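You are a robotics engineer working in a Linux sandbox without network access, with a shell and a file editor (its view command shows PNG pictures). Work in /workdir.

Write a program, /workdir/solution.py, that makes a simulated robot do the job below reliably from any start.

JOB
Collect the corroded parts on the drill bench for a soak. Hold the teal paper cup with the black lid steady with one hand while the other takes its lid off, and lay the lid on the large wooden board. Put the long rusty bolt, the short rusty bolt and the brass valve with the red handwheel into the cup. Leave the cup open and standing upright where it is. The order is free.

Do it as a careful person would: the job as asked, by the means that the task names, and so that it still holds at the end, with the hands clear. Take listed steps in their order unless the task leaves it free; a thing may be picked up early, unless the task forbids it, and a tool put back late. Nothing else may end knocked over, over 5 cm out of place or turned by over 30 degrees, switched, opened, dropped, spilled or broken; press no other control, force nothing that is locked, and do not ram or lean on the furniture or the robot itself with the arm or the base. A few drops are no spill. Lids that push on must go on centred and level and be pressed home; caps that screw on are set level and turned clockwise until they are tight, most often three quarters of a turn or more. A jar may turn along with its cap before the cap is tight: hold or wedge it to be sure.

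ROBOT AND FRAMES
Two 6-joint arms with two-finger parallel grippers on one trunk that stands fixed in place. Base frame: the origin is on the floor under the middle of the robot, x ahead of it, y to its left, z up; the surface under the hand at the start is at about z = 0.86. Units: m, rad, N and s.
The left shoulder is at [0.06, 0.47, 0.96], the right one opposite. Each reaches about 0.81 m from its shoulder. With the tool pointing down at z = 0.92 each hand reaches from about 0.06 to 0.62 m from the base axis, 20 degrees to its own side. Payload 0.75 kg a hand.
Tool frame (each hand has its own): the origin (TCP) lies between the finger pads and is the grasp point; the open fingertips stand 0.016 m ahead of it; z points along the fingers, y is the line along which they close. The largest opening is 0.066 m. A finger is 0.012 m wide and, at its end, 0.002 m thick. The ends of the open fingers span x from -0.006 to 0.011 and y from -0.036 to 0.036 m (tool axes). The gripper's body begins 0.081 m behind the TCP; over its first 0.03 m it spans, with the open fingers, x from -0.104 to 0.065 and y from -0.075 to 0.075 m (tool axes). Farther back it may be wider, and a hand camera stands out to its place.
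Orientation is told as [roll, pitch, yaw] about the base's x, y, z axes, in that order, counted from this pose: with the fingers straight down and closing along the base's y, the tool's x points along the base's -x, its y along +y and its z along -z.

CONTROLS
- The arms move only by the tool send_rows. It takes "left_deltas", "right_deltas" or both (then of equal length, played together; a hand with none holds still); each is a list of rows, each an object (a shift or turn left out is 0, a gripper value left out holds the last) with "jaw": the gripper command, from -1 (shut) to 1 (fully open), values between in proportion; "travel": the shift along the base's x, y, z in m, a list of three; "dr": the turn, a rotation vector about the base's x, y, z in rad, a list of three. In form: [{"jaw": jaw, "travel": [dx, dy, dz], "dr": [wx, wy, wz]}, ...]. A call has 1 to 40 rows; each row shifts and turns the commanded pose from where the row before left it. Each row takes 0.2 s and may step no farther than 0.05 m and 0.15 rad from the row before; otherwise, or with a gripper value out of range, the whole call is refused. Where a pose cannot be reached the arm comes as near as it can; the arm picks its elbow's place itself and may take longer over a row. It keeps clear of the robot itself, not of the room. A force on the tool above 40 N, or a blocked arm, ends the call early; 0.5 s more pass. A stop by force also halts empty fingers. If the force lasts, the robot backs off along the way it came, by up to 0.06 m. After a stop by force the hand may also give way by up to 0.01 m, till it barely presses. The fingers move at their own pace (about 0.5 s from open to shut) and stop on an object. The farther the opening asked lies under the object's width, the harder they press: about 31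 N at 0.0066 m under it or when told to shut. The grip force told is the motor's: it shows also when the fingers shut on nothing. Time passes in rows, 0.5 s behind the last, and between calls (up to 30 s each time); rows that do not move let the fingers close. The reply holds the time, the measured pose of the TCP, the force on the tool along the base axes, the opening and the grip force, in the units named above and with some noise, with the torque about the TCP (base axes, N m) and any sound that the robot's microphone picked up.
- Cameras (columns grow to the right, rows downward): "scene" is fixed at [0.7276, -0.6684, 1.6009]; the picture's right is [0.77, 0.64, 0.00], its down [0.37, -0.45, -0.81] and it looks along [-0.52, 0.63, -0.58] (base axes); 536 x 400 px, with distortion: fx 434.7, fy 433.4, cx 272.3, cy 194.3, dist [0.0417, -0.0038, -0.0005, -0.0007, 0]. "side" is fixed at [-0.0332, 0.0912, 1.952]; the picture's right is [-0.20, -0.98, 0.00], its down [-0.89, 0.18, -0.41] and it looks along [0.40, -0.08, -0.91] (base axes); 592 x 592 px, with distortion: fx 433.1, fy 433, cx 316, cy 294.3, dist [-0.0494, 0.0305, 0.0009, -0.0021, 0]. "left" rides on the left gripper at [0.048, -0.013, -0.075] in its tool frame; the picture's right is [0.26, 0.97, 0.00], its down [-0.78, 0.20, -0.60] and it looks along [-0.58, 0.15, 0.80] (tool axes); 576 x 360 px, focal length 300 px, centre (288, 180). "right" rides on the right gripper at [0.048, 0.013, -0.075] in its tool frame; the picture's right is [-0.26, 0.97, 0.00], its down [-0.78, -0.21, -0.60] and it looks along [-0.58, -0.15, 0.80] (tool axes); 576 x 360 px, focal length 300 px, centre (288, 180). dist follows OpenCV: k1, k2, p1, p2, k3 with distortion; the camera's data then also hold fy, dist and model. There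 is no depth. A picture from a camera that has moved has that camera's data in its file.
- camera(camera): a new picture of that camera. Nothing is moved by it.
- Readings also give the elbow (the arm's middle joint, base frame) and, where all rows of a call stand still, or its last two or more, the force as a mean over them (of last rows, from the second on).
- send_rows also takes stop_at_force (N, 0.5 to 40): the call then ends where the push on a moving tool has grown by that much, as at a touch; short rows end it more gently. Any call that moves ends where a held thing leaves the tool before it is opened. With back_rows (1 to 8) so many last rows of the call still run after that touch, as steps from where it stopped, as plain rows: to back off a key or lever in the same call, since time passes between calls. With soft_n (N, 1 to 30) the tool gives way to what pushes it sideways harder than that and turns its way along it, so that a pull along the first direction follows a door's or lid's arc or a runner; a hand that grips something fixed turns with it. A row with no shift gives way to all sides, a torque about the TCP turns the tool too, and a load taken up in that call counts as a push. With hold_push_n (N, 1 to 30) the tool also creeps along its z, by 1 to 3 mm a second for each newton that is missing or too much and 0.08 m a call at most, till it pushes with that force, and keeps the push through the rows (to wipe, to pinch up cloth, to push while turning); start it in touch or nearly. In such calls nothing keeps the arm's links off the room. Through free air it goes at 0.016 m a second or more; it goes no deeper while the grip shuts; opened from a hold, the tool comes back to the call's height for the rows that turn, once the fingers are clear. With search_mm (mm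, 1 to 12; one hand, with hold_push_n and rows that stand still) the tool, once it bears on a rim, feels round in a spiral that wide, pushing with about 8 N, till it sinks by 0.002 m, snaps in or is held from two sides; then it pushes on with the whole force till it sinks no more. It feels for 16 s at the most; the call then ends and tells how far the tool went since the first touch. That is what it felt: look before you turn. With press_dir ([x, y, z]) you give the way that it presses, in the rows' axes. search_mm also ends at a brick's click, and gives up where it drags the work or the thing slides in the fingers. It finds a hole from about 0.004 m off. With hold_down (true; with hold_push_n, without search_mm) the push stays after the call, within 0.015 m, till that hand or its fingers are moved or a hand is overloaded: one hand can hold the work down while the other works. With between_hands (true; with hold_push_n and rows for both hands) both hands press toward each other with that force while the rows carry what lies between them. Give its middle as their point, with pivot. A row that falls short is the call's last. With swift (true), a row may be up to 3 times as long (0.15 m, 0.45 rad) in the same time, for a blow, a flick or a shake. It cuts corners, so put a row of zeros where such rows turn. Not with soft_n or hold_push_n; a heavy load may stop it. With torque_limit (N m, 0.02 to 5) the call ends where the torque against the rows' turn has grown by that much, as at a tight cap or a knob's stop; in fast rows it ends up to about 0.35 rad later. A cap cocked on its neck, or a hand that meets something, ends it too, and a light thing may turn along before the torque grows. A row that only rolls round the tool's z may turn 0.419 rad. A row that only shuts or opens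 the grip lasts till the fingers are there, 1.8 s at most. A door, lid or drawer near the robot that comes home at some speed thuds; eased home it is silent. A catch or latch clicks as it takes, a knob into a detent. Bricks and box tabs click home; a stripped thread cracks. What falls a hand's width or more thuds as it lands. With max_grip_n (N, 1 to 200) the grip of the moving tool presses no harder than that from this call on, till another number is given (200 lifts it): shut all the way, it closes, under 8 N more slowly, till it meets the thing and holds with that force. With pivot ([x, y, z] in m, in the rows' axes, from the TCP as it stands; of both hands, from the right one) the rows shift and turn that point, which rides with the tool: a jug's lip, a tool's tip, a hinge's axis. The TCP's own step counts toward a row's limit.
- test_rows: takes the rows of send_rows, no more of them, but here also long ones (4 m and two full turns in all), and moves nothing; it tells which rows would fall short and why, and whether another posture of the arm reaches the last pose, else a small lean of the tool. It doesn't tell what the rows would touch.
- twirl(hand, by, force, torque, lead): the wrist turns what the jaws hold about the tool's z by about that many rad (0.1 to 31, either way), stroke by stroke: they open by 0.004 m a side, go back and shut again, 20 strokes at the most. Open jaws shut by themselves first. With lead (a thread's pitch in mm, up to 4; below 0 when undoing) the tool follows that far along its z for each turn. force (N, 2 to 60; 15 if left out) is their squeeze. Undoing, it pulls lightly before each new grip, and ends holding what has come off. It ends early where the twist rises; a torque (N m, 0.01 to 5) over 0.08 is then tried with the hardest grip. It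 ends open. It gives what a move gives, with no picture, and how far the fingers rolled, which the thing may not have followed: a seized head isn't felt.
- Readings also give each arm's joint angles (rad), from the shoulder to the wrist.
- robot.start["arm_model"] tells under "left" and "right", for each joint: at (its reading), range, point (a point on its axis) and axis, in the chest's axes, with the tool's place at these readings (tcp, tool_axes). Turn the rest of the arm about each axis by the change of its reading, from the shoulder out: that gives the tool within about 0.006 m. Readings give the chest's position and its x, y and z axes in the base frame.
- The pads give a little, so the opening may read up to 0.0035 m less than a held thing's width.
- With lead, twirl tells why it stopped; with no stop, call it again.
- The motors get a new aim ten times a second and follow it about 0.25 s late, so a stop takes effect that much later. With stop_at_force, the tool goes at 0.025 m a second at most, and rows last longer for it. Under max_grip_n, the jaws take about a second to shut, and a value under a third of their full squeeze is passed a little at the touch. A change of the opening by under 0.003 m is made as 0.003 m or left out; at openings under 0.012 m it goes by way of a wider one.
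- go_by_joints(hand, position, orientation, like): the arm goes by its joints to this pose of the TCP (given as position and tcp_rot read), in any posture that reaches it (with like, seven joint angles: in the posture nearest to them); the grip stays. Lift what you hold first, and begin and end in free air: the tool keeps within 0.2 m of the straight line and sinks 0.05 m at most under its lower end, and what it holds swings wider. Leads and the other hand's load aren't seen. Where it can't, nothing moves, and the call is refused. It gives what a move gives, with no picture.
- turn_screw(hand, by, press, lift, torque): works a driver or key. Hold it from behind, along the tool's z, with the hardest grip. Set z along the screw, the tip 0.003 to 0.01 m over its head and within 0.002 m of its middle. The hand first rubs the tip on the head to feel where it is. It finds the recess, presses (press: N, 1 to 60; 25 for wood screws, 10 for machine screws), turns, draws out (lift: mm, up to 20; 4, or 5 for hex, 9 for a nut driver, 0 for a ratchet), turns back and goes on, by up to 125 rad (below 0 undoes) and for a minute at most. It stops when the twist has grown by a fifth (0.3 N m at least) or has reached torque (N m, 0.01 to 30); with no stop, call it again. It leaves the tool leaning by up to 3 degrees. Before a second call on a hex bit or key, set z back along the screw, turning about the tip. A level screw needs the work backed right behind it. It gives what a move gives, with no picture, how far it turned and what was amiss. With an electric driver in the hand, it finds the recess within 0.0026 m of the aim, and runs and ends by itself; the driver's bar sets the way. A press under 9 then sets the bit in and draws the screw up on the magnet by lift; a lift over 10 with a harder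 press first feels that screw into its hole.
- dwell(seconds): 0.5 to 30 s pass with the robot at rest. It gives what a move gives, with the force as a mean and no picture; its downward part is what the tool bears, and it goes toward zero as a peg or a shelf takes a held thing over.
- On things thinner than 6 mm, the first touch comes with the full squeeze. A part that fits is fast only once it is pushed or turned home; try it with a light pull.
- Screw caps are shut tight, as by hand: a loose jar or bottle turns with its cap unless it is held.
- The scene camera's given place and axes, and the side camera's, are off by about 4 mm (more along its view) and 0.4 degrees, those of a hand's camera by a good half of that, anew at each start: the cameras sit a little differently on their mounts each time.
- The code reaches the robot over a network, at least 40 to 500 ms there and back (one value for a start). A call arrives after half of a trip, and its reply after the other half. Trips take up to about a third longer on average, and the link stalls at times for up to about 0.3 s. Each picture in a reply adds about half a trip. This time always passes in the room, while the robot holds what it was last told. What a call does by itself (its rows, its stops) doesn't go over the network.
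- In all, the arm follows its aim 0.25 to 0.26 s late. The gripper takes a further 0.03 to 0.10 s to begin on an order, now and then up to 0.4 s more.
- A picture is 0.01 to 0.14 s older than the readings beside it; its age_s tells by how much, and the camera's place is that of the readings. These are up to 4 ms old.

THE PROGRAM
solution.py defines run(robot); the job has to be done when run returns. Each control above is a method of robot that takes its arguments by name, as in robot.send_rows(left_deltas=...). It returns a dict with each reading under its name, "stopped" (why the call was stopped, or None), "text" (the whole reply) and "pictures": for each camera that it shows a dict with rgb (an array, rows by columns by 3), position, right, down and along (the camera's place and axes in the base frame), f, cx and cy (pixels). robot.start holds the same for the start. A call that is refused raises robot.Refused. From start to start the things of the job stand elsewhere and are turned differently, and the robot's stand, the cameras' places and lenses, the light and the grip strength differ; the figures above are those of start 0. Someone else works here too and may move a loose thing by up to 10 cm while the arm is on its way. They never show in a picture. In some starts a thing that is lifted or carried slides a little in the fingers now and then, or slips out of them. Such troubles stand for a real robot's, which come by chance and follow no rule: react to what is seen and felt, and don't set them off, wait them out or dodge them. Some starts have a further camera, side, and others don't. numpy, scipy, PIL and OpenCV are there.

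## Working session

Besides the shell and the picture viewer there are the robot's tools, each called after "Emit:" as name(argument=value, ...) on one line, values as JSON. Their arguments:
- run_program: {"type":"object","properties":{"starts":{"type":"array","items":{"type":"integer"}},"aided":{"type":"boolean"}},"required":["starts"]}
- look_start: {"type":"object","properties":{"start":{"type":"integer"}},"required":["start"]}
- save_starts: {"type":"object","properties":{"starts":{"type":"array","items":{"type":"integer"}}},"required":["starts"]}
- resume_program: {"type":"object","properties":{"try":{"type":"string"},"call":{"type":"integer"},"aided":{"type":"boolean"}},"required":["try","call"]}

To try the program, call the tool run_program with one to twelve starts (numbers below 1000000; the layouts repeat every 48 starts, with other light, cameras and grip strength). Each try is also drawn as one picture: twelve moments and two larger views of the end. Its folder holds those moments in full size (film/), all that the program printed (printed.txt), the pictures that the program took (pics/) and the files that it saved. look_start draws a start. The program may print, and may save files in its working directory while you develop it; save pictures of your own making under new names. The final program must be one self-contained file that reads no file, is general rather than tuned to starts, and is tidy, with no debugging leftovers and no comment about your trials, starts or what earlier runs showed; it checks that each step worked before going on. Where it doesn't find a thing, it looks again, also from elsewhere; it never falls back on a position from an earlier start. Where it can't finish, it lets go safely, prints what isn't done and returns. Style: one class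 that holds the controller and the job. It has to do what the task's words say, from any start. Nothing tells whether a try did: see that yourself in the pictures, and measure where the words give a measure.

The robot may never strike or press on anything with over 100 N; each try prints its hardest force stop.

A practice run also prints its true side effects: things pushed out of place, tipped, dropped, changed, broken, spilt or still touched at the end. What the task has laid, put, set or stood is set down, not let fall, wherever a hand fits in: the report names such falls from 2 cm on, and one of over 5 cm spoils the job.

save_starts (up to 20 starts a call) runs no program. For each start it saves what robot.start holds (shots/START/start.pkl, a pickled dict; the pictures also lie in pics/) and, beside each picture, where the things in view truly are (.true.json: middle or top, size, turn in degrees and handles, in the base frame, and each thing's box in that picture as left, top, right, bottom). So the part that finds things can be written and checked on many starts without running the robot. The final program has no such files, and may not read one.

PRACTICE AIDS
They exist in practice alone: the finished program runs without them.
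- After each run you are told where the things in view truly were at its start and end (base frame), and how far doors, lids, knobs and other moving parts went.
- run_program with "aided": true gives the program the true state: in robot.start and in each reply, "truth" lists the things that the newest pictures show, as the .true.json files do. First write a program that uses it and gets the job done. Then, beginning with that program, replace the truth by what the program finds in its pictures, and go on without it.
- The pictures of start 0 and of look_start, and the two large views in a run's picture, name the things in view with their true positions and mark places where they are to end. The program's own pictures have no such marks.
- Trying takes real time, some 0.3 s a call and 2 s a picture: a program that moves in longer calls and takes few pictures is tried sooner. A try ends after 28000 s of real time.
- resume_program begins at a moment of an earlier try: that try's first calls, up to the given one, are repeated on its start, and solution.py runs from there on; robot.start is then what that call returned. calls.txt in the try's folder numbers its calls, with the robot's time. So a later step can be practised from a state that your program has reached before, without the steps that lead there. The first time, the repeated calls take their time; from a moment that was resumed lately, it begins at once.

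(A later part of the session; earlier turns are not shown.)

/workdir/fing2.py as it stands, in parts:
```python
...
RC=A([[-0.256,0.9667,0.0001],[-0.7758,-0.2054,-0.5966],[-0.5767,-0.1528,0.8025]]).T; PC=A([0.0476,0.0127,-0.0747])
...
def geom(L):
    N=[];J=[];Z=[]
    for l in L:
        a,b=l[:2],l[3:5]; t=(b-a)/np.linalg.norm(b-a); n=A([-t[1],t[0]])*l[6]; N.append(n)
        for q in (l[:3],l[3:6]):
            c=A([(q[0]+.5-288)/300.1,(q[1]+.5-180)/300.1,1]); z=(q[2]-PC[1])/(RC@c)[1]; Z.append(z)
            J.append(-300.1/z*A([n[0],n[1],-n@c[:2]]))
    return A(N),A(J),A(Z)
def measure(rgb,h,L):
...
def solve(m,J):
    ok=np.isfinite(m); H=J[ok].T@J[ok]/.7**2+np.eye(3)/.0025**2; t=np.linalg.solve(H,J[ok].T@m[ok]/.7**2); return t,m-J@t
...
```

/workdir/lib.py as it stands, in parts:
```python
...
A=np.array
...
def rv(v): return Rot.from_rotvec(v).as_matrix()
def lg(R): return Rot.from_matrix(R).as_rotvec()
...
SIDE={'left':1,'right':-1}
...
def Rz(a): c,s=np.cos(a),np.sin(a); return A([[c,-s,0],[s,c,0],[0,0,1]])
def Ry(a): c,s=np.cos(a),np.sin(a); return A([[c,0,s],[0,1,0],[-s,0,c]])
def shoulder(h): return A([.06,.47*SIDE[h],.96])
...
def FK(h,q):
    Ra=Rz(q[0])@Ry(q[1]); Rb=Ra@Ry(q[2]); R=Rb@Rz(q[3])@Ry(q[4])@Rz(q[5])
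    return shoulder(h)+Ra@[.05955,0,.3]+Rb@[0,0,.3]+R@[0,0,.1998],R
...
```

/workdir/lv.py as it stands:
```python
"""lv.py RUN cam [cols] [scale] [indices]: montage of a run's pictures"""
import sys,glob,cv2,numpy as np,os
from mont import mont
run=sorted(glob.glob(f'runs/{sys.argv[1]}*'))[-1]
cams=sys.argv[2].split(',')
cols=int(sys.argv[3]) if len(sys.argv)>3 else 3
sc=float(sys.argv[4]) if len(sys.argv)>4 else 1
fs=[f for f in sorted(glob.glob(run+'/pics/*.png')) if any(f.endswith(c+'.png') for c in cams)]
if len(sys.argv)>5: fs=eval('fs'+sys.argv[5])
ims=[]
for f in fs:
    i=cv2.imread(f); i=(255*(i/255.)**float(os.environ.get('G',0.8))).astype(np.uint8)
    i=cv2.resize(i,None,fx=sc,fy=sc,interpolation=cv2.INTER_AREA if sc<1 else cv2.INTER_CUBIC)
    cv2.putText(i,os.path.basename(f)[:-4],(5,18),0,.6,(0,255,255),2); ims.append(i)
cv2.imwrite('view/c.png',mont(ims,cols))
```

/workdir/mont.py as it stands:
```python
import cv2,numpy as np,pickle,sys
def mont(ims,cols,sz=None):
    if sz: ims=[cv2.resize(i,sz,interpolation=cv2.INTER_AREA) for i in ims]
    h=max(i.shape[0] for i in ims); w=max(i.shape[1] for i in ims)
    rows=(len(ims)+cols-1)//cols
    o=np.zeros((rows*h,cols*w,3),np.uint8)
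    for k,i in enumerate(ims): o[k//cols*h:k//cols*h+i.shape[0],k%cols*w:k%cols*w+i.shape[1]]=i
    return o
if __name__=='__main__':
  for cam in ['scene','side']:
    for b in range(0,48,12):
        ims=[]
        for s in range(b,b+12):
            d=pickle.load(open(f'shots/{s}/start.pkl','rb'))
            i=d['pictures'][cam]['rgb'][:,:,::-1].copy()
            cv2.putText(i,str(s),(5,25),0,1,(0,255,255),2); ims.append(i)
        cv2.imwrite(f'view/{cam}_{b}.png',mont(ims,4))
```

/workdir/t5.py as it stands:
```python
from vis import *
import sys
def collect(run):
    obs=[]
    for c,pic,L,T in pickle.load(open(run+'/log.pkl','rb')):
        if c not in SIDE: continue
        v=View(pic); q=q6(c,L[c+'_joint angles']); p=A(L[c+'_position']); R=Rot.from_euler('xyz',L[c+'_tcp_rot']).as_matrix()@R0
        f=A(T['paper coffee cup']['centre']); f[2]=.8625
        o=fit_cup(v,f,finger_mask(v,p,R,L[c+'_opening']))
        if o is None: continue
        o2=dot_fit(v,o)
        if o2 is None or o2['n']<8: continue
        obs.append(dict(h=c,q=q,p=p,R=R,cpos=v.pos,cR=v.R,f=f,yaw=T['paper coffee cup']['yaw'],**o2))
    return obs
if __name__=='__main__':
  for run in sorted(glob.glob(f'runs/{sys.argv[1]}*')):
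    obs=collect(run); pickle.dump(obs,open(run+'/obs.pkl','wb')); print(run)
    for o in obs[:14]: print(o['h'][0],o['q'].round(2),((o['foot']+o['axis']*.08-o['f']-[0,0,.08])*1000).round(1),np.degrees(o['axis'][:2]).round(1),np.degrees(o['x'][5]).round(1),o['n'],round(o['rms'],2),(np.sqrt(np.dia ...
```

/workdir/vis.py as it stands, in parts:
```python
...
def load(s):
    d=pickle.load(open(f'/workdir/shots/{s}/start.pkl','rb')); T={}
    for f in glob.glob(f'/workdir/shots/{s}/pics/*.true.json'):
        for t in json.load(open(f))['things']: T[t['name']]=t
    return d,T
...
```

Emit:
run_program(starts=[2,19], aided=true)

```text
start 2: the program ran to its end; ended at 256 s after 149 calls; force stops 0; side effects: none; picture: runs/015_start2/film.png
truly, at the start (base frame, m): paper coffee cup middle [0.338, 0.06, 0.941], turned 4.0 degrees; long rusty bolt middle [0.328, -0.134, 0.868], turned 96.0 degrees; short rusty bolt middle [0.433, -0.069, 0.868], turned 150.0 degrees; tarnished brass valve middle [0.464, -0.221, 0.888], turned -88.0 degrees; drill vise screw middle [0.453, 0.355, 1.07], turned to -0.0 degrees (shut 0.0, open 2520.0); drill vise jaw middle [0.53, 0.355, 1.069], slid to -0.0 (shut 0.0, open 0.028); drill press switch middle [0.52, 0.355, 1.331], turned to -0.0 degrees (shut 0.0, open 50.0); drill press chuck middle [0.585, 0.355, 1.212], turned to 0.0 degrees (shut 0.0, open 360.0); drill press table middle [0.59, 0.355, 1.041], slid to 0.06 (shut 0.0, open 0.08); drill press quill middle [0.585, 0.355, 1.303], slid to -0.0 (shut 0.0, open 0.07); pine block middle [0.55, -0.37, 0.875], turned 0.0 degrees; drill press feed lever middle [0.62, 0.269, 1.33], turned to -0.0 degrees (shut 0.0, open 160.0); cup lid middle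 [0.338, 0.06, 1.032], turned 4.0 degrees
truly, at the end (base frame, m): paper coffee cup middle [0.338, 0.06, 0.941], turned 4.0 degrees; long rusty bolt middle [0.328, -0.134, 0.868], turned 96.0 degrees; short rusty bolt middle [0.433, -0.069, 0.868], turned 150.0 degrees; tarnished brass valve middle [0.464, -0.221, 0.888], turned -88.0 degrees; cup lid middle [0.338, 0.06, 1.032], turned 4.0 degrees; drill vise screw middle [0.453, 0.355, 1.07], turned to -0.0 degrees (shut 0.0, open 2520.0); drill vise jaw middle [0.53, 0.355, 1.069], slid to -0.0 (shut 0.0, open 0.028); drill press switch middle [0.52, 0.355, 1.331], turned to -0.0 degrees (shut 0.0, open 50.0); drill press chuck middle [0.585, 0.355, 1.212], turned to 0.0 degrees (shut 0.0, open 360.0); pine block middle [0.55, -0.37, 0.875], turned 0.0 degrees; drill press table middle [0.59, 0.355, 1.041], slid to 0.06 (shut 0.0, open 0.08); drill press quill middle [0.585, 0.355, 1.303], slid to -0.0 (shut 0.0, open 0.07); drill press feed lever middle [0.62, 0.269, 1.33], turned to -0.0 degrees (shut 0.0, open 160.0)
truly, parts that move: drill vise screw turns from 0 (shut) to 2520 (open) degrees: -0 at the start, -0 to -0 on the way, -0 at the end; drill vise jaw slides from 0 (shut) to 28 (open) mm: -0 at the start, -0 to -0 on the way, -0 at the end; drill press switch turns from 0 (shut) to 50 (open) degrees: -0 at the start, -0 to -0 on the way, -0 at the end; drill press chuck turns from 0 (shut) to 360 (open) degrees: 0 at the start, 0 to 0 on the way, 0 at the end; drill press table slides from 0 (shut) to 80 (open) mm: 60 at the start, 60 to 60 on the way, 60 at the end; drill press quill slides from 0 (shut) to 70 (open) mm: -0 at the start, -0 to -0 on the way, -0 at the end; drill press feed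 lever turns from 0 (shut) to 160 (open) degrees: -0 at the start, -0 to -0 on the way, -0 at the end; spring clamp handle turns from -28 (shut) to 14 (open) degrees: -0.2 at the start, -0.2 to -0.2 on the way, -0.2 at the end

start 19: the program ran to its end; ended at 216 s after 131 calls; force stops 0; side effects: none; picture: runs/015_start19/film.png
truly, at the start (base frame, m): paper coffee cup middle [0.33, 0.044, 0.941], turned 94.0 degrees; long rusty bolt middle [0.37, -0.249, 0.868], turned -131.0 degrees; short rusty bolt middle [0.513, -0.301, 0.868], turned -28.0 degrees; tarnished brass valve middle [0.413, -0.399, 0.888], turned 178.0 degrees; drill vise screw middle [0.453, 0.555, 1.07], turned to -0.0 degrees (shut 0.0, open 2520.0); drill vise jaw middle [0.53, 0.555, 1.069], slid to -0.0 (shut 0.0, open 0.028); drill press chuck middle [0.585, 0.555, 1.212], turned to 0.0 degrees (shut 0.0, open 360.0); cup lid middle [0.33, 0.044, 1.032], turned 94.0 degrees; drill press table middle [0.59, 0.555, 1.041], slid to 0.06 (shut 0.0, open 0.08); drill press feed lever middle [0.62, 0.469, 1.33], turned to -0.0 degrees (shut 0.0, open 160.0); table crank middle [0.72, 0.483, 1.068], turned to -0.0 degrees (shut -2160.0, open 720.0)
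truly, at the end (base frame, m): paper coffee cup middle [0.33, 0.044, 0.941], turned 94.0 degrees; long rusty bolt middle [0.37, -0.249, 0.868], turned -131.0 degrees; short rusty bolt middle [0.513, -0.301, 0.868], turned -28.0 degrees; tarnished brass valve middle [0.413, -0.399, 0.888], turned 178.0 degrees; cup lid middle [0.33, 0.044, 1.032], turned 94.0 degrees; pine block middle [0.55, -0.48, 0.875], turned 0.0 degrees; drill vise screw middle [0.453, 0.555, 1.07], turned to -0.0 degrees (shut 0.0, open 2520.0); oak board middle [0.65, 0.0, 0.875], turned 0.0 degrees; spring clamp middle [0.296, -0.005, 0.711], turned 0.0 degrees; drill vise jaw middle [0.53, 0.555, 1.069], slid to -0.0 (shut 0.0, open 0.028)
truly, parts that move: drill vise screw turns from 0 (shut) to 2520 (open) degrees: -0 at the start, -0 to -0 on the way, -0 at the end; drill vise jaw slides from 0 (shut) to 28 (open) mm: -0 at the start, -0 to -0 on the way, -0 at the end; drill press chuck turns from 0 (shut) to 360 (open) degrees: 0 at the start, 0 to 0 on the way, 0 at the end; drill press table slides from 0 (shut) to 80 (open) mm: 60 at the start, 60 to 60 on the way, 60 at the end; drill press feed lever turns from 0 (shut) to 160 (open) degrees: -0 at the start, -0 to -0 on the way, -0 at the end; table crank turns from -2160 (shut) to 720 (open) degrees: -0 at the start, -0 to -0 on the way, -0 at the end; drill press switch turns from 0 (shut) to 50 (open) degrees: -0 at the start, -0 to -0 on the way, -0 at the end; drill press quill slides from 0 (shut) to 70 (open) mm: -0 at the start, -0 to -0 on the way, -0 at the end
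```

```bash
cd /workdir; for s in 2 19; do echo $s; grep -c refused runs/015_start$s/log.txt; grep -vc refused runs/015_start$s/log.txt; grep refused runs/015_start$s/log.txt | sort | uniq -c | cut -c1-250| head -4; done; python t5.py 015 2>/dev/null | head -15; python lv.py 015_start2 left,right 8 0.33
```

```text
2
0
50
19
0
44
runs/015_start19
r [ 0.63  0.13  2.19 -0.96 -0.82 -2.05] [ 2.3  0.3 -1.6] [-1.2  0.6] 13.1 8 0.1 [ 0.4  0.4  0.6  1.8  4.9 10. ]
r [ 1.47  0.06  1.78  2.2  -1.08  2.17] [0.5 0.  0.2] [0.1 0.5] -14.7 11 0.16 [0.2 0.3 0.5 1.7 1.9 5. ]
r [ 1.28  0.03  2.26 -2.09  0.18  2.54] [-2.6  2.7  2.5] [-1.  -0.3] -14.5 14 0.11 [0.2 0.2 0.1 2.9 2.5 6.6]
r [ 1.49  0.02  2.11  2.2  -0.66 -2.37] [-2.9  3.5  0.6] [-0.2 -0.1] -13.9 11 0.11 [ 0.3  0.3  0.2  4.1  4.5 11.3]
r [ 1.17  0.05  2.38 -0.13 -0.88  1.93] [0.1 1.  3.5] [-0.9  0.2] 14.4 8 0.11 [0.6 0.6 0.4 5.5 5.  7.4]
r [ 0.91  0.18  1.46 -2.96 -1.39  2.22] [-2.4 -0.1  0.7] [-0.1 -0.6] -14.9 10 0.09 [0.2 0.3 0.4 1.1 3.2 5.9]
r [0.84 0.01 2.24 2.43 0.63 0.16] [1.7 1.  2.1] [-1.3  0.1] 13.6 10 0.17 [0.2 0.2 0.3 1.  2.  4.9]
r [0.55 0.23 2.07 1.74 0.77 2.37] [-1.1 -0.2 -2.5] [-1.1  0.2] 14.2 9 0.1 [0.3 0.3 0.2 2.9 5.4 7.3]
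r [ 1.04 -0.06  2.22 -0.58  0.33 -0.28] [-2.8 -0.3 -1.4] [-0.4  0.1] -14.9 14 0.12 [0.2 0.3 0.1 1.3 3.9 7.1]
r [ 1.59  1.11  0.48 -1.1   1.69  2.05] [0.1 2.7 2. ] [-0.1  0.8] 5.7 12 0.14 [0.3 0.2 0.1 3.9 1.9 6.9]
l [-1.58  0.07  2.34 -1.12 -1.04 -1.44] [3.1 0.7 0.1] [-0.   1.2] 6.0 9 0.15 [0.2 0.2 0.3 3.5 1.  6.5]
l [-1.09 -0.31  2.37  1.99 -0.11  2.7 ] [-4.5 -4.  -5.9] [1.3 0.4] 5.2 11 0.13 [0.2 0.2 0.3 2.4 1.5 4.8]
l [-0.96 -0.17  1.9   2.89 -1.13 -2.74] [-5.6  0.6 -7.4] [ 1.  -0.4] 6.0 13 0.17 [0.2 0.3 0.5 2.  2.7 4.5]
l [-1.63 -0.16  2.44  1.51  1.11 -0.37] [-3.2 -5.7 -4.3] [1.  0.9] 5.3 13 0.13 [0.2 0.3 0.2 2.6 3.  5.9]
```

View /workdir/view/c.png

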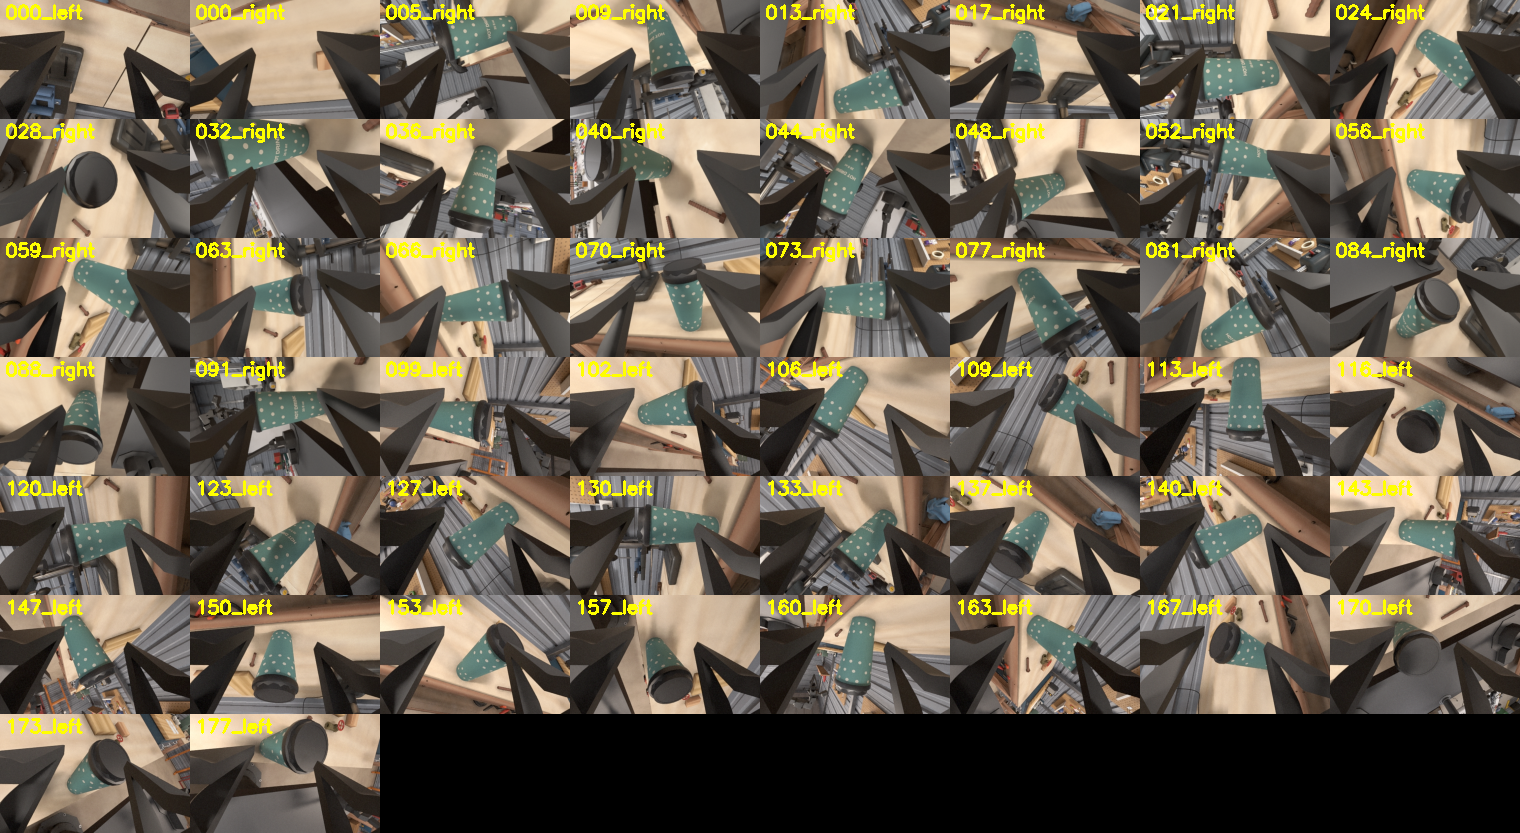

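```bash
cd /workdir; cat > t6.py <<'EOF'
from vis import *
from fing2 import RC,PC
def mount(h):
    M=np.diag([1,-SIDE[h],1]); return M@PC, M@RC@np.diag([-SIDE[h],1,1])
def tau(h,q):
    # gravity torque shape per joint: forearm+hand masses
    def U(q):
        p,R=FK(h,q); Ra=Rz(q[0])@Ry(q[1]); el=shoulder(h)+Ra@[.05955,0,.3]; w=p-R[:,2]*.2
        return 9.8*(.8*(el[2]*.65+.96*.35)+.75*(el[2]+w[2])/2+.75*(p+R@[-.005,0,-.13])[2])
    return A([(U(q+e*1e-4)-U(q-e*1e-4))/2e-4 for e in np.eye(6)])
def fit(obs,mode,k=None,verbose=True):
    h=obs[0]['h']; pc,rc=mount(h); T=A([tau(h,o['q']) for o in obs]); f=obs[0]['f']
    def res(x):
        out=[]
        for o,t in zip(obs,T):
            q=o['q']+x[:6]
            if 'c' in mode: q=q-x[13:19]*t
            if 'b' in mode: q=q-x[19:25]*np.tanh(t/.03)
            p,R=FK(h,q); cp=p+R@(pc+rc@x[6:9]); cR=R@rc@rv(x[9:12])
            m=(o['foot']+o['axis']*.09-o['cpos'])@o['cR']*(1+x[12]); a=o['axis']@o['cR']
            out+=list((cp+cR@m-f-[x[25],x[26],.09*(1+x[12])+x[27]])/.0005)+list((cR@a)[:2]/.003)
        return np.r_[out,x[:6]/.03,x[6:9]/.003,x[9:12]/.005,x[12]/.02,x[13:19]/.03,x[19:25]/.02,x[25:28]/.0005]
    r=least_squares(res,np.zeros(28),x_scale=.01,loss='soft_l1'); x=r.x; e=r.fun[:5*len(obs)].reshape(-1,5)
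    if verbose: print(h,len(obs),mode,'pos',np.median(np.linalg.norm(e[:,:3],axis=1)*.5).round(2),'ang',np.degrees(np.median(np.linalg.norm(e[:,3:],axis=1))*.003).round(2),'off',np.degrees(x[:6]).round(2),'cam',(x[6:9]*1000).round(1),np.degrees(x[9:12]).round(2),'k',x[12].round(4),'c',np.degrees(x[13:19]).round(2),'b',np.degrees(x[19:25]).round(2))
    return x,e
if __name__=='__main__':
  for runs in (['015_start2'],['015_start19','013_start19'],['013_start18']):
    obs=sum([pickle.load(open(f'runs/{r}/obs.pkl','rb')) for r in runs],[]); print(runs)
    for h in SIDE:
        O=[o for o in obs if o['h']==h]
        if not O: continue
        o=O[0]; p,R=FK(h,o['q']); pc,rc=mount(h); print('  check',((p+R@pc-o['cpos'])*1000).round(1),np.degrees(lg((R@rc).T@o['cR'])).round(2))
        for mode in ('','c','cb'): x,e=fit(O,mode)
EOF
python t6.py
```

```text
['015_start2']
  check [-0.4 -0.  -1.1] [ 0.03  0.01 -0.  ]
left 17  pos 0.54 ang 0.18 off [ 0.74 -0.28  0.04 -2.06  0.01  0.36] cam [-0.5  0.1 -3.1] [ 0.2  -0.22 -0.12] k -0.0019 c [ 0.  0. -0. -0. -0. -0.] b [ 0. -0.  0. -0.  0.  0.]
left 17 c pos 0.58 ang 0.17 off [ 0.73 -0.35  0.2  -2.03  0.01  0.33] cam [-0.5  0.1 -2.8] [ 0.22 -0.23 -0.13] k -0.0027 c [-0.    0.01 -0.04  0.14  0.1  -0.34] b [ 0. -0. -0.  0.  0.  0.]
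left 17 cb pos 0.55 ang 0.15 off [ 0.73 -0.23  0.08 -2.01  0.01  0.31] cam [-0.5  0.2 -2.7] [ 0.23 -0.23 -0.13] k -0.0032 c [ 0.    0.01 -0.02  0.06  0.27 -0.01] b [ 0.   -0.1   0.03  0.05 -0.06 -0.04]
  check [0.  0.3 0.4] [-0.01 -0.01 -0.28]
right 20  pos 0.66 ang 0.18 off [ 0.94  0.41 -0.01 -3.2   0.03 -1.67] cam [-0.1 -1.6 -0.7] [-0.08 -0.05 -0.08] k 0.0036 c [-0.  0.  0.  0.  0.  0.] b [ 0.  0. -0.  0. -0. -0.]
right 20 c pos 0.65 ang 0.14 off [ 0.96  0.43  0.27 -3.2   0.03 -1.68] cam [-0.2 -1.8 -0.3] [-0.09 -0.05 -0.08] k 0.0032 c [-0.   -0.   -0.1   0.08  0.08  0.56] b [-0. -0.  0. -0. -0.  0.]
right 20 cb pos 0.64 ang 0.13 off [ 0.96  0.3   0.16 -3.2   0.03 -1.67] cam [-0.2 -1.9 -0.4] [-0.1  -0.05 -0.08] k 0.0036 c [-0.   -0.   -0.09 -0.04  0.11  0.12] b [-0.    0.13  0.07  0.04 -0.01  0.04]
['015_start19', '013_start19']
  check [ 0.1 -0.1 -0.5] [ 0.06  0.08 -0.1 ]
left 17  pos 0.57 ang 0.13 off [ 0.31 -0.01  0.01  0.23  0.82  0.79] cam [ 0.3  1.7 -3.7] [0.06 0.05 0.06] k -0.0015 c [ 0.  0.  0.  0.  0. -0.] b [ 0.  0. -0. -0. -0.  0.]
left 17 c pos 0.61 ang 0.1 off [0.29 0.12 0.25 0.23 0.81 0.82] cam [ 0.3  1.3 -3.1] [0.04 0.04 0.05] k -0.0029 c [-0.   -0.02 -0.09  0.13  0.17  0.05] b [-0.  0.  0.  0.  0. -0.]
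left 17 cb pos 0.56 ang 0.1 off [0.29 0.08 0.17 0.23 0.81 0.82] cam [ 0.3  1.3 -2.9] [0.04 0.04 0.05] k -0.0037 c [-0.   -0.02 -0.09  0.08  0.34  0.03] b [-0.    0.04  0.08  0.02 -0.05  0.  ]
  check [-0.1  0.3  0.7] [-0.1   0.02  0.14]
right 25  pos 0.51 ang 0.11 off [-0.12  0.19  0.13  0.16 -0.12  0.93] cam [0.5 2.3 0.8] [ 0.12 -0.39 -0.17] k -0.0034 c [-0. -0.  0. -0.  0. -0.] b [ 0.  0. -0.  0.  0. -0.]
right 25 c pos 0.47 ang 0.12 off [-0.12  0.22  0.36  0.16 -0.12  0.91] cam [0.4 2.2 1.1] [ 0.13 -0.39 -0.17] k -0.0043 c [-0.   -0.   -0.08 -0.11 -0.02 -0.36] b [-0.  0. -0. -0. -0.  0.]
right 25 cb pos 0.55 ang 0.12 off [-0.12  0.2   0.26  0.17 -0.1   0.9 ] cam [0.4 2.3 1.1] [ 0.11 -0.39 -0.17] k -0.0045 c [-0.   -0.   -0.11 -0.31 -0.34 -0.14] b [ 0.    0.09  0.12  0.04  0.11 -0.04]
['013_start18']
  check [ 0.4 -0.1 -0. ] [-0.07 -0.12  0.15]
right 23  pos 0.56 ang 0.06 off [-0.18  0.13 -0.03  0.39  0.04  1.76] cam [-1.  -1.2  0.9] [ 0.16 -0.09 -0.01] k -0.0027 c [-0. -0. -0. -0. -0. -0.] b [-0. -0. -0. -0.  0.  0.]
right 23 c pos 0.47 ang 0.05 off [-0.16  0.12  1.37  0.38  0.07  1.8 ] cam [-1.1 -1.1  0.2] [ 0.17 -0.11 -0.02] k 0.0004 c [-0.    0.01 -0.43 -0.13 -0.1  -0.43] b [ 0.  0. -0. -0. -0. -0.]
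right 23 cb pos 0.49 ang 0.06 off [-0.16  0.09  1.07  0.38 -0.02  1.79] cam [-1.  -0.8  0.2] [ 0.22 -0.12 -0.03] k 0.0002 c [ 0.   -0.   -0.45 -0.3  -0.25 -0.03] b [-0.    0.04  0.43  0.01  0.06 -0.21]
```

```bash
cd /workdir; cat > t7.py <<'EOF'
from vis import *
for s in range(48):
    d,T=load(s); c=A(T['paper coffee cup']['centre'][:2])
    dr=None
    for n,dx,dy in (('drill vise screw',.137,0),('drill press table',0,0),('drill press switch',.07,0),('drill press feed lever',-.03,.086),('drill vise jaw',.06,0),('drill press chuck',.005,0)):
        if n in T: dr=A(T[n]['centre'][:2])+[dx,dy]; break
    P=[A(T[n]['centre'][:2]) for n in ('long rusty bolt','short rusty bolt','tarnished brass valve')]
    R=lambda p:np.linalg.norm(p-[.06,-.47]); L=lambda p:np.linalg.norm(p-[.06,.47])
    print(s,c.round(2),'drill',None if dr is None else dr.round(2),'R %.2f L %.2f'%(R(c),L(c)),'parts R',A([R(p) for p in P]).round(2),'L',A([L(p) for p in P]).round(2),'dcup %.2f'%min(np.linalg.norm(p-c) for p in P),'board',T.get('oak board',{}).get('centre',''),A(d['pictures']['scene']['position']).round(1))
EOF
python t7.py | sed 's/  */ /g'; python - <<'EOF'
import sys; sys.path.insert(0,'/workdir')
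from mont import *
ims=[]
for s in range(0,48,2):
    d=pickle.load(open(f'/workdir/shots/{s}/start.pkl','rb')); i=d['pictures']['scene']['rgb'][:,:,::-1].copy(); cv2.putText(i,str(s),(5,35),0,1.3,(0,255,255),3); ims.append(i)
cv2.imwrite('/workdir/view/c.png',mont(ims,5,(380,284)))
EOF
```

```text
0 [0.37 0.18] drill [0.59 0.46] R 0.72 L 0.42 parts R [0.56 0.41 0.51] L [0.57 0.72 0.83] dcup 0.19 board [ 0.7 -0.7 1.6]
1 [0.3 0.21] drill None R 0.72 L 0.35 parts R [0.63 0.5 0.33] L [0.47 0.66 0.72] dcup 0.12 board [ 0.8 -0.8 1.9]
2 [0.34 0.06] drill [0.59 0.36] R 0.60 L 0.50 parts R [0.43 0.55 0.47] L [0.66 0.66 0.8 ] dcup 0.16 board [-0.4 -0.5 2.1]
3 [0.32 0.03] drill [0.54 0.46] R 0.57 L 0.51 parts R [0.45 0.43 0.25] L [0.72 0.82 0.92] dcup 0.21 board [0.1 0.9 2. ]
4 [0.47 0.15] drill [0.59 0.46] R 0.74 L 0.52 parts R [0.52 0.42 0.32] L [0.61 0.68 0.83] dcup 0.23 board [-0.3 -0.5 2.1]
5 [0.28 0.19] drill [0.54 0.5 ] R 0.70 L 0.36 parts R [0.6 0.45 0.44] L [0.51 0.61 0.73] dcup 0.15 board [-0.1 -0.7 1.6]
6 [0.38 0.2 ] drill [0.59 0.56] R 0.74 L 0.42 parts R [0.61 0.45 0.57] L [0.56 0.81 0.82] dcup 0.17 board [0.1 0.6 1.8]
7 [0.45 0.09] drill [0.59 0.46] R 0.68 L 0.55 parts R [0.41 0.39 0.28] L [0.72 0.91 0.9 ] dcup 0.29 board [0.3 0.7 1.8]
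8 [0.33 0.15] drill [0.54 0.5 ] R 0.68 L 0.42 parts R [0.41 0.48 0.29] L [0.62 0.71 0.86] dcup 0.27 board [0.1 0.5 1.9]
9 [0.33 0.15] drill [0.59 0.56] R 0.68 L 0.42 parts R [0.64 0.59 0.43] L [0.58 0.51 0.78] dcup 0.11 board [ 0.7 -0.6 1.6]
10 [0.45 0.32] drill None R 0.88 L 0.42 parts R [0.65 0.6 0.49] L [0.46 0.68 0.79] dcup 0.24 board [ 0.5 -0.8 1.7]
11 [0.39 0.17] drill None R 0.72 L 0.45 parts R [0.55 0.52 0.59] L [0.58 0.7 0.78] dcup 0.20 board [ 0.6 -0.8 1.6]
12 [0.43 0.12] drill [0.54 0.5 ] R 0.70 L 0.51 parts R [0.42 0.49 0.29] L [0.63 0.68 0.85] dcup 0.24 board [ 0.8 -0.6 2.1]
13 [0.46 0.1 ] drill [0.59 0.5 ] R 0.70 L 0.55 parts R [0.59 0.41 0.37] L [0.67 0.79 0.9 ] dcup 0.16 board [ 0.6 -0.6 1.6]
14 [0.32 0.16] drill [0.54 0.7 ] R 0.69 L 0.40 parts R [0.53 0.41 0.4 ] L [0.66 0.65 0.81] dcup 0.27 board [ 0.6 -0.6 1.8]
15 [0.4 0.13] drill [0.54 0.56] R 0.69 L 0.48 parts R [0.54 0.38 0.45] L [0.7 0.81 0.81] dcup 0.24 board [ 0.7 -0.5 1.7]
16 [0.34 0.05] drill [0.59 0.46] R 0.59 L 0.50 parts R [0.49 0.48 0.37] L [0.73 0.97 0.92] dcup 0.23 board [0.3 0.7 1.8]
17 [0.52 0.32] drill [0.54 0.5 ] R 0.91 L 0.48 parts R [0.68 0.47 0.52] L [0.38 0.57 0.66] dcup 0.26 board [ 0.5 -0.7 1.8]
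18 [ 0.38 -0. ] drill [0.59 0.5 ] R 0.57 L 0.57 parts R [0.42 0.38 0.39] L [0.71 0.89 1.02] dcup 0.17 board [ 0.6 -0.5 1.9]
19 [0.33 0.04] drill [0.59 0.56] R 0.58 L 0.50 parts R [0.38 0.48 0.36] L [0.78 0.89 0.94] dcup 0.30 board [0.2 0.6 1.9]
20 [0.47 0.2 ] drill [0.54 0.5 ] R 0.78 L 0.49 parts R [0.54 0.49 0.38] L [0.62 0.77 0.72] dcup 0.26 board [-0. 0.5 1.8]
21 [0.46 0.12] drill [0.59 0.46] R 0.71 L 0.53 parts R [0.57 0.46 0.49] L [0.49 0.61 0.77] dcup 0.16 board [0.4 0.5 1.9]
22 [0.38 0.16] drill [0.59 0.5 ] R 0.71 L 0.44 parts R [0.61 0.5 0.46] L [0.6 0.6 0.73] dcup 0.16 board [ 0.8 -1. 1.7]
23 [0.44 0.08] drill [0.59 0.46] R 0.67 L 0.54 parts R [0.56 0.5 0.46] L [0.51 0.61 0.76] dcup 0.13 board [ 0.6 -0.5 1.8]
24 [0.45 0.19] drill [0.54 0.4 ] R 0.76 L 0.48 parts R [0.53 0.54 0.44] L [0.52 0.63 0.74] dcup 0.24 board [ 0.2 -0.6 1.8]
25 [0.43 0.09] drill [0.54 0.3 ] R 0.67 L 0.53 parts R [0.52 0.4 0.25] L [0.62 0.7 0.86] dcup 0.16 board [-0.4 -0.4 1.6]
26 [0.41 0.31] drill [0.54 0.46] R 0.85 L 0.38 parts R [0.59 0.5 0.48] L [0.56 0.56 0.81] dcup 0.29 board [ 0.7 -0.4 1.8]
27 [0.45 0.09] drill [0.54 0.5 ] R 0.68 L 0.54 parts R [0.51 0.44 0.41] L [0.58 0.71 0.79] dcup 0.18 board [-0.3 -0.4 1.6]
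28 [0.48 0.12] drill [0.59 0.5 ] R 0.72 L 0.55 parts R [0.54 0.31 0.36] L [0.84 0.87 0.97] dcup 0.34 board [ 0.4 -0.6 1.9]
29 [0.5 0.14] drill [0.54 0.5 ] R 0.75 L 0.55 parts R [0.53 0.51 0.43] L [0.52 0.67 0.75] dcup 0.24 board [0.7 0.5 1.7]
30 [0.39 0.05] drill [0.54 0.46] R 0.61 L 0.53 parts R [0.45 0.31 0.25] L [0.66 0.75 0.87] dcup 0.18 board [0.7 0.4 1.9]
31 [0.36 0.17] drill [0.59 0.46] R 0.71 L 0.43 parts R [0.64 0.39 0.52] L [0.63 0.71 0.84] dcup 0.21 board [-0.4 -0.7 1.9]
32 [0.43 0.27] drill [0.54 0.5 ] R 0.83 L 0.42 parts R [0.68 0.6 0.42] L [0.39 0.46 0.7 ] dcup 0.17 board [ 0.1 -0.7 1.7]
33 [0.47 0.12] drill [0.59 0.36] R 0.72 L 0.53 parts R [0.59 0.37 0.46] L [0.57 0.72 0.73] dcup 0.13 board [ 0.7 -0.7 2.1]
34 [0.35 0.18] drill [0.54 0.5 ] R 0.71 L 0.41 parts R [0.52 0.38 0.35] L [0.62 0.7 0.79] dcup 0.24 board [ 0.6 -0.6 1.7]
35 [0.39 0.12] drill [0.59 0.36] R 0.68 L 0.48 parts R [0.64 0.58 0.42] L [0.65 0.58 0.75] dcup 0.12 board [-0.1 -0.5 1.7]
36 [0.44 0.17] drill None R 0.74 L 0.49 parts R [0.62 0.51 0.47] L [0.58 0.65 0.8 ] dcup 0.14 board [ 0.6 -0.7 1.7]
37 [0.43 0.38] drill [0.54 0.56] R 0.93 L 0.38 parts R [0.79 0.74 0.61] L [0.33 0.51 0.56] dcup 0.15 board [ 0.1 -0.8 2.1]
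38 [0.3 0.08] drill [0.54 0.5 ] R 0.60 L 0.45 parts R [0.46 0.47 0.57] L [0.59 0.71 0.84] dcup 0.16 board [-0.1 0.6 1.6]
39 [0.44 0.35] drill [0.59 0.5 ] R 0.90 L 0.40 parts R [0.69 0.55 0.46] L [0.55 0.55 0.74] dcup 0.27 board [ 0.8 -0.6 1.6]
40 [0.42 0.06] drill [0.59 0.5 ] R 0.64 L 0.54 parts R [0.5 0.5 0.34] L [0.67 0.82 0.82] dcup 0.17 board [0.2 0.7 1.7]
41 [0.38 0.17] drill [0.54 0.3 ] R 0.71 L 0.44 parts R [0.58 0.43 0.37] L [0.72 0.65 0.87] dcup 0.29 board [ 0.6 -0.6 1.8]
42 [0.36 0.13] drill [0.54 0.5 ] R 0.67 L 0.45 parts R [0.38 0.49 0.27] L [0.73 0.84 0.79] dcup 0.34 board [0.7 0.5 1.8]
43 [0.39 0.1 ] drill [0.59 0.5 ] R 0.66 L 0.49 parts R [0.51 0.52 0.4 ] L [0.62 0.78 0.93] dcup 0.16 board [ 0.6 -0.6 1.7]
44 [0.39 0.25] drill [0.54 0.4 ] R 0.79 L 0.40 parts R [0.66 0.51 0.4 ] L [0.45 0.65 0.79] dcup 0.13 board [ 0. -0.6 1.8]
45 [0.35 0.03] drill [0.54 0.5 ] R 0.58 L 0.53 parts R [0.4 0.24 0.42] L [0.67 0.85 0.83] dcup 0.19 board [ 0.8 -0.2 1.9]
46 [0.38 0.19] drill [0.54 0.4 ] R 0.73 L 0.42 parts R [0.54 0.35 0.34] L [0.59 0.7 0.83] dcup 0.22 board [ 0.7 -0.7 1.6]
47 [0.32 0.22] drill [0.54 0.4 ] R 0.73 L 0.37 parts R [0.6 0.44 0.36] L [0.58 0.62 0.74] dcup 0.22 board [-0.2 0.5 1.8]
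```

View /workdir/view/c.png

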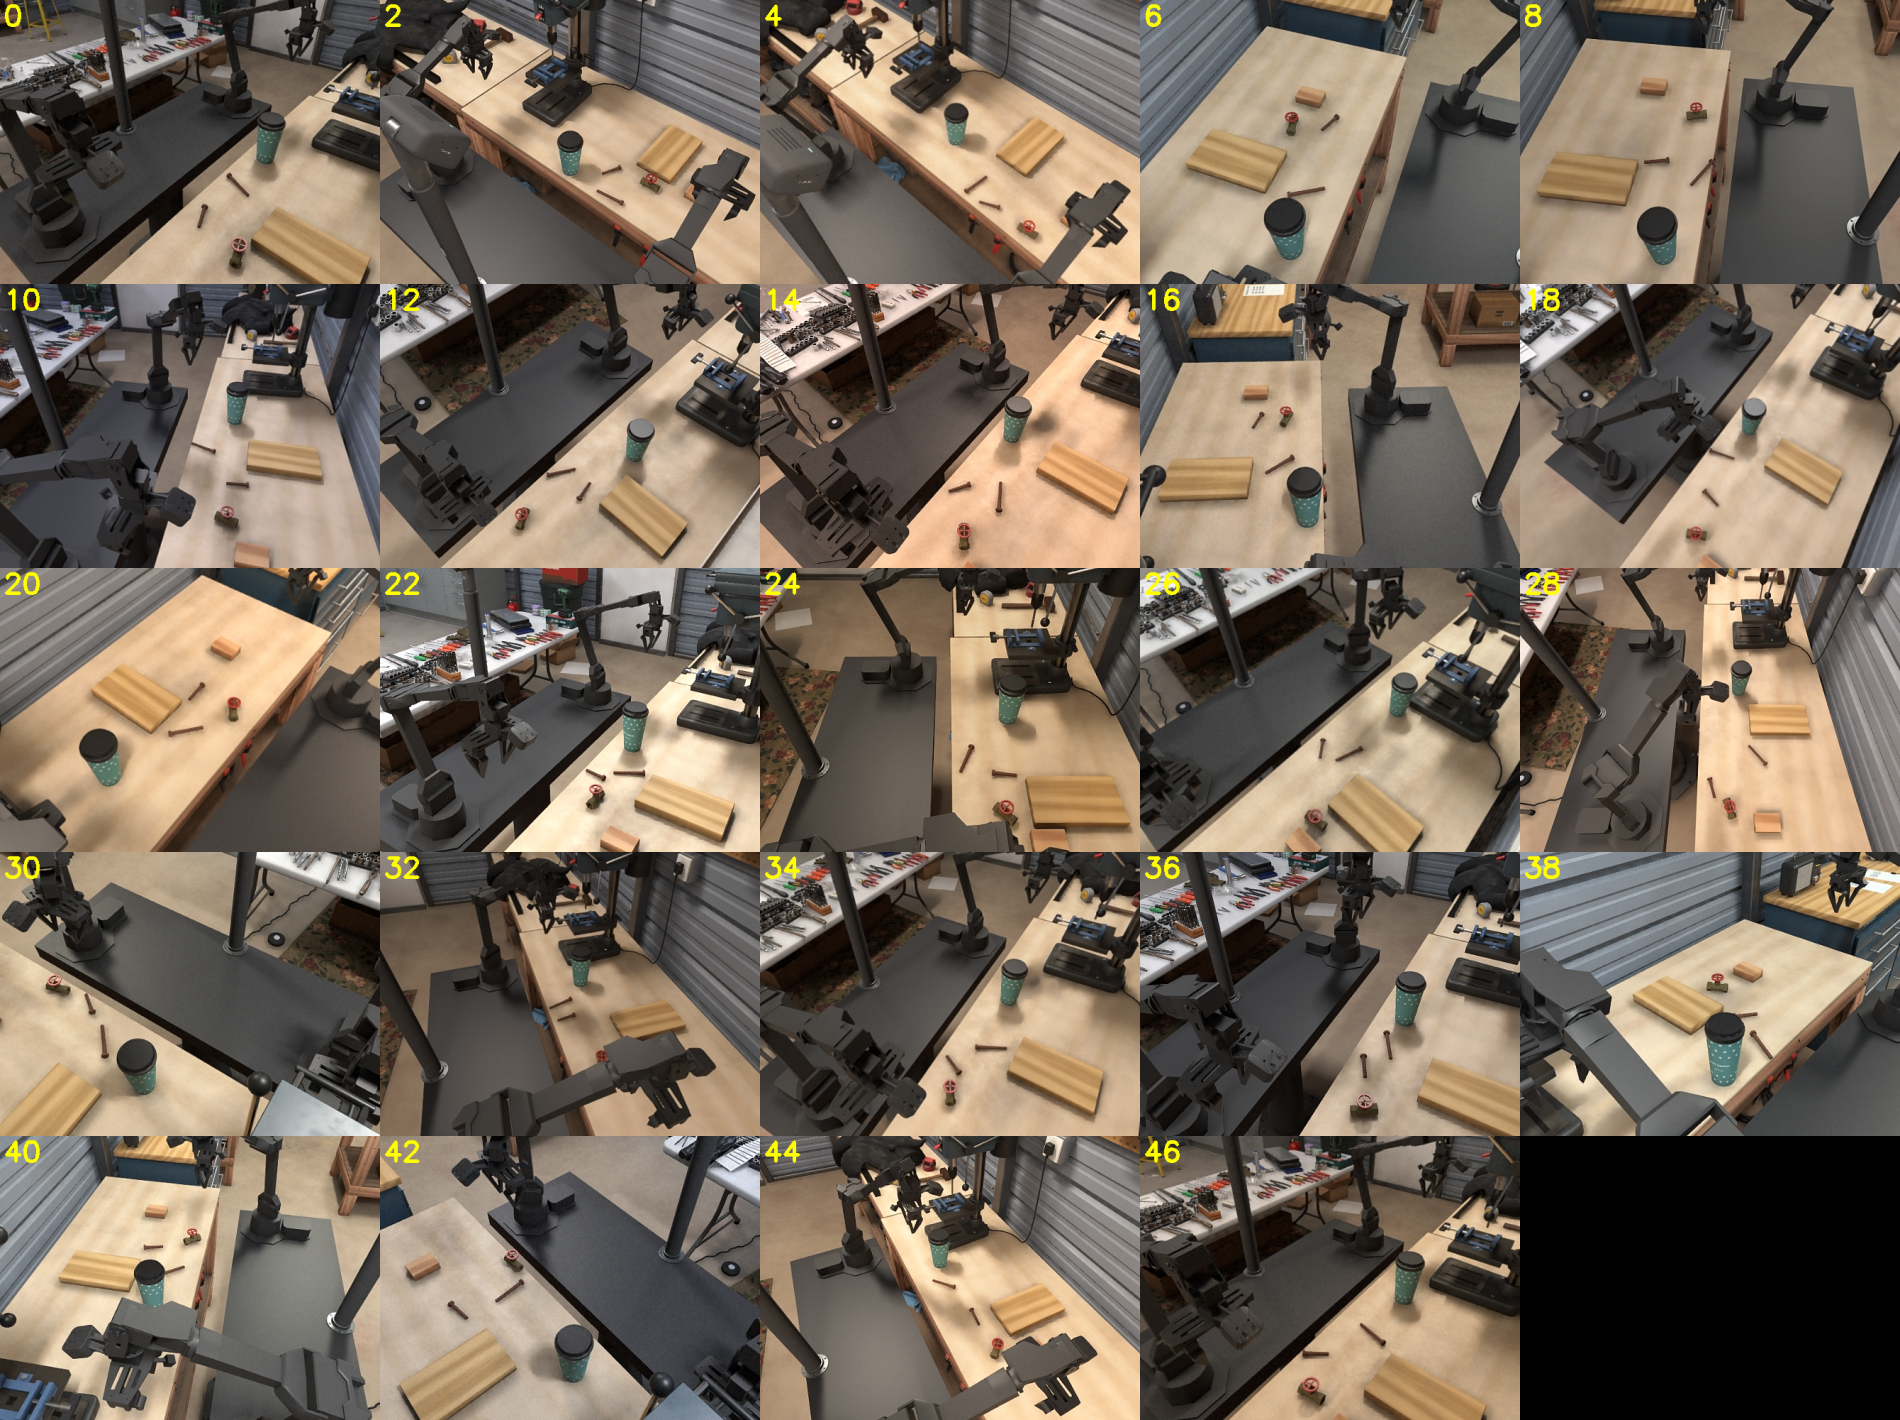

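```bash
cd /workdir; head -50 runs/015_start2/joints.txt | awk 'NR%2==0' | sed 's/  */ /g'; cat > t8.py <<'EOF'
from t6 import *
import fing2
L=A([[175.27,143.04,-.0385,116.90,174.32,-.044,1],[196.87,175.15,-.0345,179.79,259.62,-.0355,-1],[405.49,88.35,.0385,490.46,94.55,.044,-1],[395.05,135.79,.0345,442.15,224.28,.0355,1]])
N,J,Z=fing2.geom(L)
for run in ('015_start2','015_start19','013_start18'):
    lg_=pickle.load(open(f'runs/{run}/log.pkl','rb')); obs=pickle.load(open(f'runs/{run}/obs.pkl','rb'))
    for h in SIDE:
        M=A([fing2.measure(l[1]['rgb'],h,L) for l in lg_ if l[0]==h])
        if not len(M): continue
        m=np.nanmedian(M,0); t,r=fing2.solve(m,J); t[0]*=-SIDE[h]
        x,e=fit([o for o in obs if o['h']==h],'',verbose=False)
        # the same effect from the fitted mount: rotation moves things at the fingers' depth
        eff=x[6:9]+np.cross(x[9:12],[0,0,.08])
        print(run,h,np.isfinite(M).sum(0),np.nanstd(M,0).round(1),'finger',(t*1000).round(1),'kin',(eff*1000).round(1),'res',r.round(1))
EOF
python t8.py
```

```text
r [ 1.218 -0.089 2.306 1.05 -0.45 -2.554] [ 5. -0. 0. 5. -8. -8.]
r [ 0.999 0.009 1.763 -2.856 -0.784 2.935] [ -3. -3. -10. 6. 3. -6.]
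r [ 1.536 0.308 2.11 0.593 -0.924 1.476] [ 5. -4. 0. 10. -1. -13.]
r [ 1.319 0.7 0.475 -0.06 1.778 0.77 ] [ -2. -2. -26. -4. 13. -1.]
r [ 1.515 0.322 1.993 -1.533 1.324 0.498] [ 2. -38. 2. -9. 1. 2.]
r [ 1.638 0.467 1.457 -0.928 1.089 2.673] [ 3. -4. -11. -5. -0. 1.]
r [ 1.071 0.167 1.414 -2.865 -0.658 -1.336] [ -1. -42. -10. -4. 3. 3.]
r [0.646 0.281 1.796 1.299 0.855 2.591] [-2. -5. -2. 4. 0. 10.]
r [ 0.673 0.328 1.497 0.673 0.991 -1.864] [ 1. -5. -11. 1. -2. -0.]
r [0.588 0.859 0.561 0.947 1.522 2.451] [ -2. -8. -13. 8. 2. 4.]
r [ 0.879 -0.051 2.243 -1.657 -0.188 0.658] [ 3. -34. 2. 27. -3. -24.]
r [ 0.981 -0.021 1.897 2.681 -0.489 1.757] [ -2. -4. -12. 18. 1. -13.]
r [ 1.703 0.496 1.74 1.634 -1.565 -2.949] [ 3. -3. -7. -8. -5. 2.]
r [ 1.486 0.867 0.466 2.468 -1.428 -0.336] [ -3. -14. 3. -3. 7. 10.]
r [ 1.559 0.328 1.592 2.126 -0.961 -0.323] [ 4. -44. 4. -10. 4. 3.]
r [ 1.543 0.169 1.763 -1.44 0.774 -2.793] [ -2. -40. -2. -9. 3. -4.]
r [ 1.625 1.009 0.725 -1.448 1.458 -2.932] [ 4. -7. -13. -12. 4. -3.]
r [ 1.668 0.554 1.414 -1.631 1.516 -1.1 ] [ 3. -52. 7. -11. 1. 10.]
r [ 1.29 0.11 2.364 -2.947 0.808 -1.782] [ -0. -35. -1. 3. -0. -9.]
r [1.165 0.046 1.825 0.138 0.561 0.587] [ -3. -38. -11. -0. -8. 4.]
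r [ 1.12 0.091 2.371 2.841 1.026 -0.948] [-1. -3. 3. 1. 3. -9.]
r [0.615 0.448 1.355 1.423 1.503 0.554] [ -3. -2. -15. 2. 6. 2.]
r [ 1.025 0.379 0.975 0.056 1.647 -0.817] [ 4. -45. -13. -3. 3. -4.]
r [ 0.747 0.072 2.303 -0.524 -0.699 -1.389] [ -0. -36. 1. 5. -3. 4.]
r [ 0. -0.34 1.581 0. 1.9 0. ] [ -5. -26. -14. 5. 3. 7.]
015_start2 left [12 12 13 13 13 13  8  8] [0.1 0.1 0.1 0.1 0.1 0.1 0.1 0.1] finger [-0.2 -0.6 -3.2] kin [-0.8 -0.2 -3.1] res [-0.4 -0.2 -0.1  0.1 -0.7  0.9  0.6 -0.1]
015_start2 right [11 11  6  6 10 10 10 10] [2.8 0.3 0.1 0.2 0.1 0.1 0.2 0.1] finger [-0.2 -1.6 -0.2] kin [-0.2 -1.5 -0.7] res [-0.7 -0.7 -0.3 -0.2 -0.4  1.1  0.2  0.2]
015_start19 left [13 13 10 10 16 16  9  9] [1.2 4.2 0.1 0.2 0.1 0.1 0.1 0.1] finger [ 0.5  1.3 -4.1] kin [ 0.3  1.6 -3.7] res [ 0.1  0.2  0.3  0.  -0.2  0.1 -0.   0.2]
015_start19 right [ 8  8  9  9 10 10  6  6] [1.2 4.5 0.2 0.2 0.1 0.1 0.2 0.1] finger [-0.1  1.8  0.3] kin [-0.7  2.2  1.2] res [ 0.1  0.   0.2 -0.1  0.4 -0.3 -0.5  0.3]
013_start18 right [19 19 16 16 21 21 16 16] [0.1 0.1 0.1 0.2 0.1 0.1 0.1 0.1] finger [-1.6 -1.5  0.1] kin [-1.1 -1.4  0.9] res [-0.9 -0.7 -0.2 -0.3 -0.5  1.3  0.2  0.2]
```

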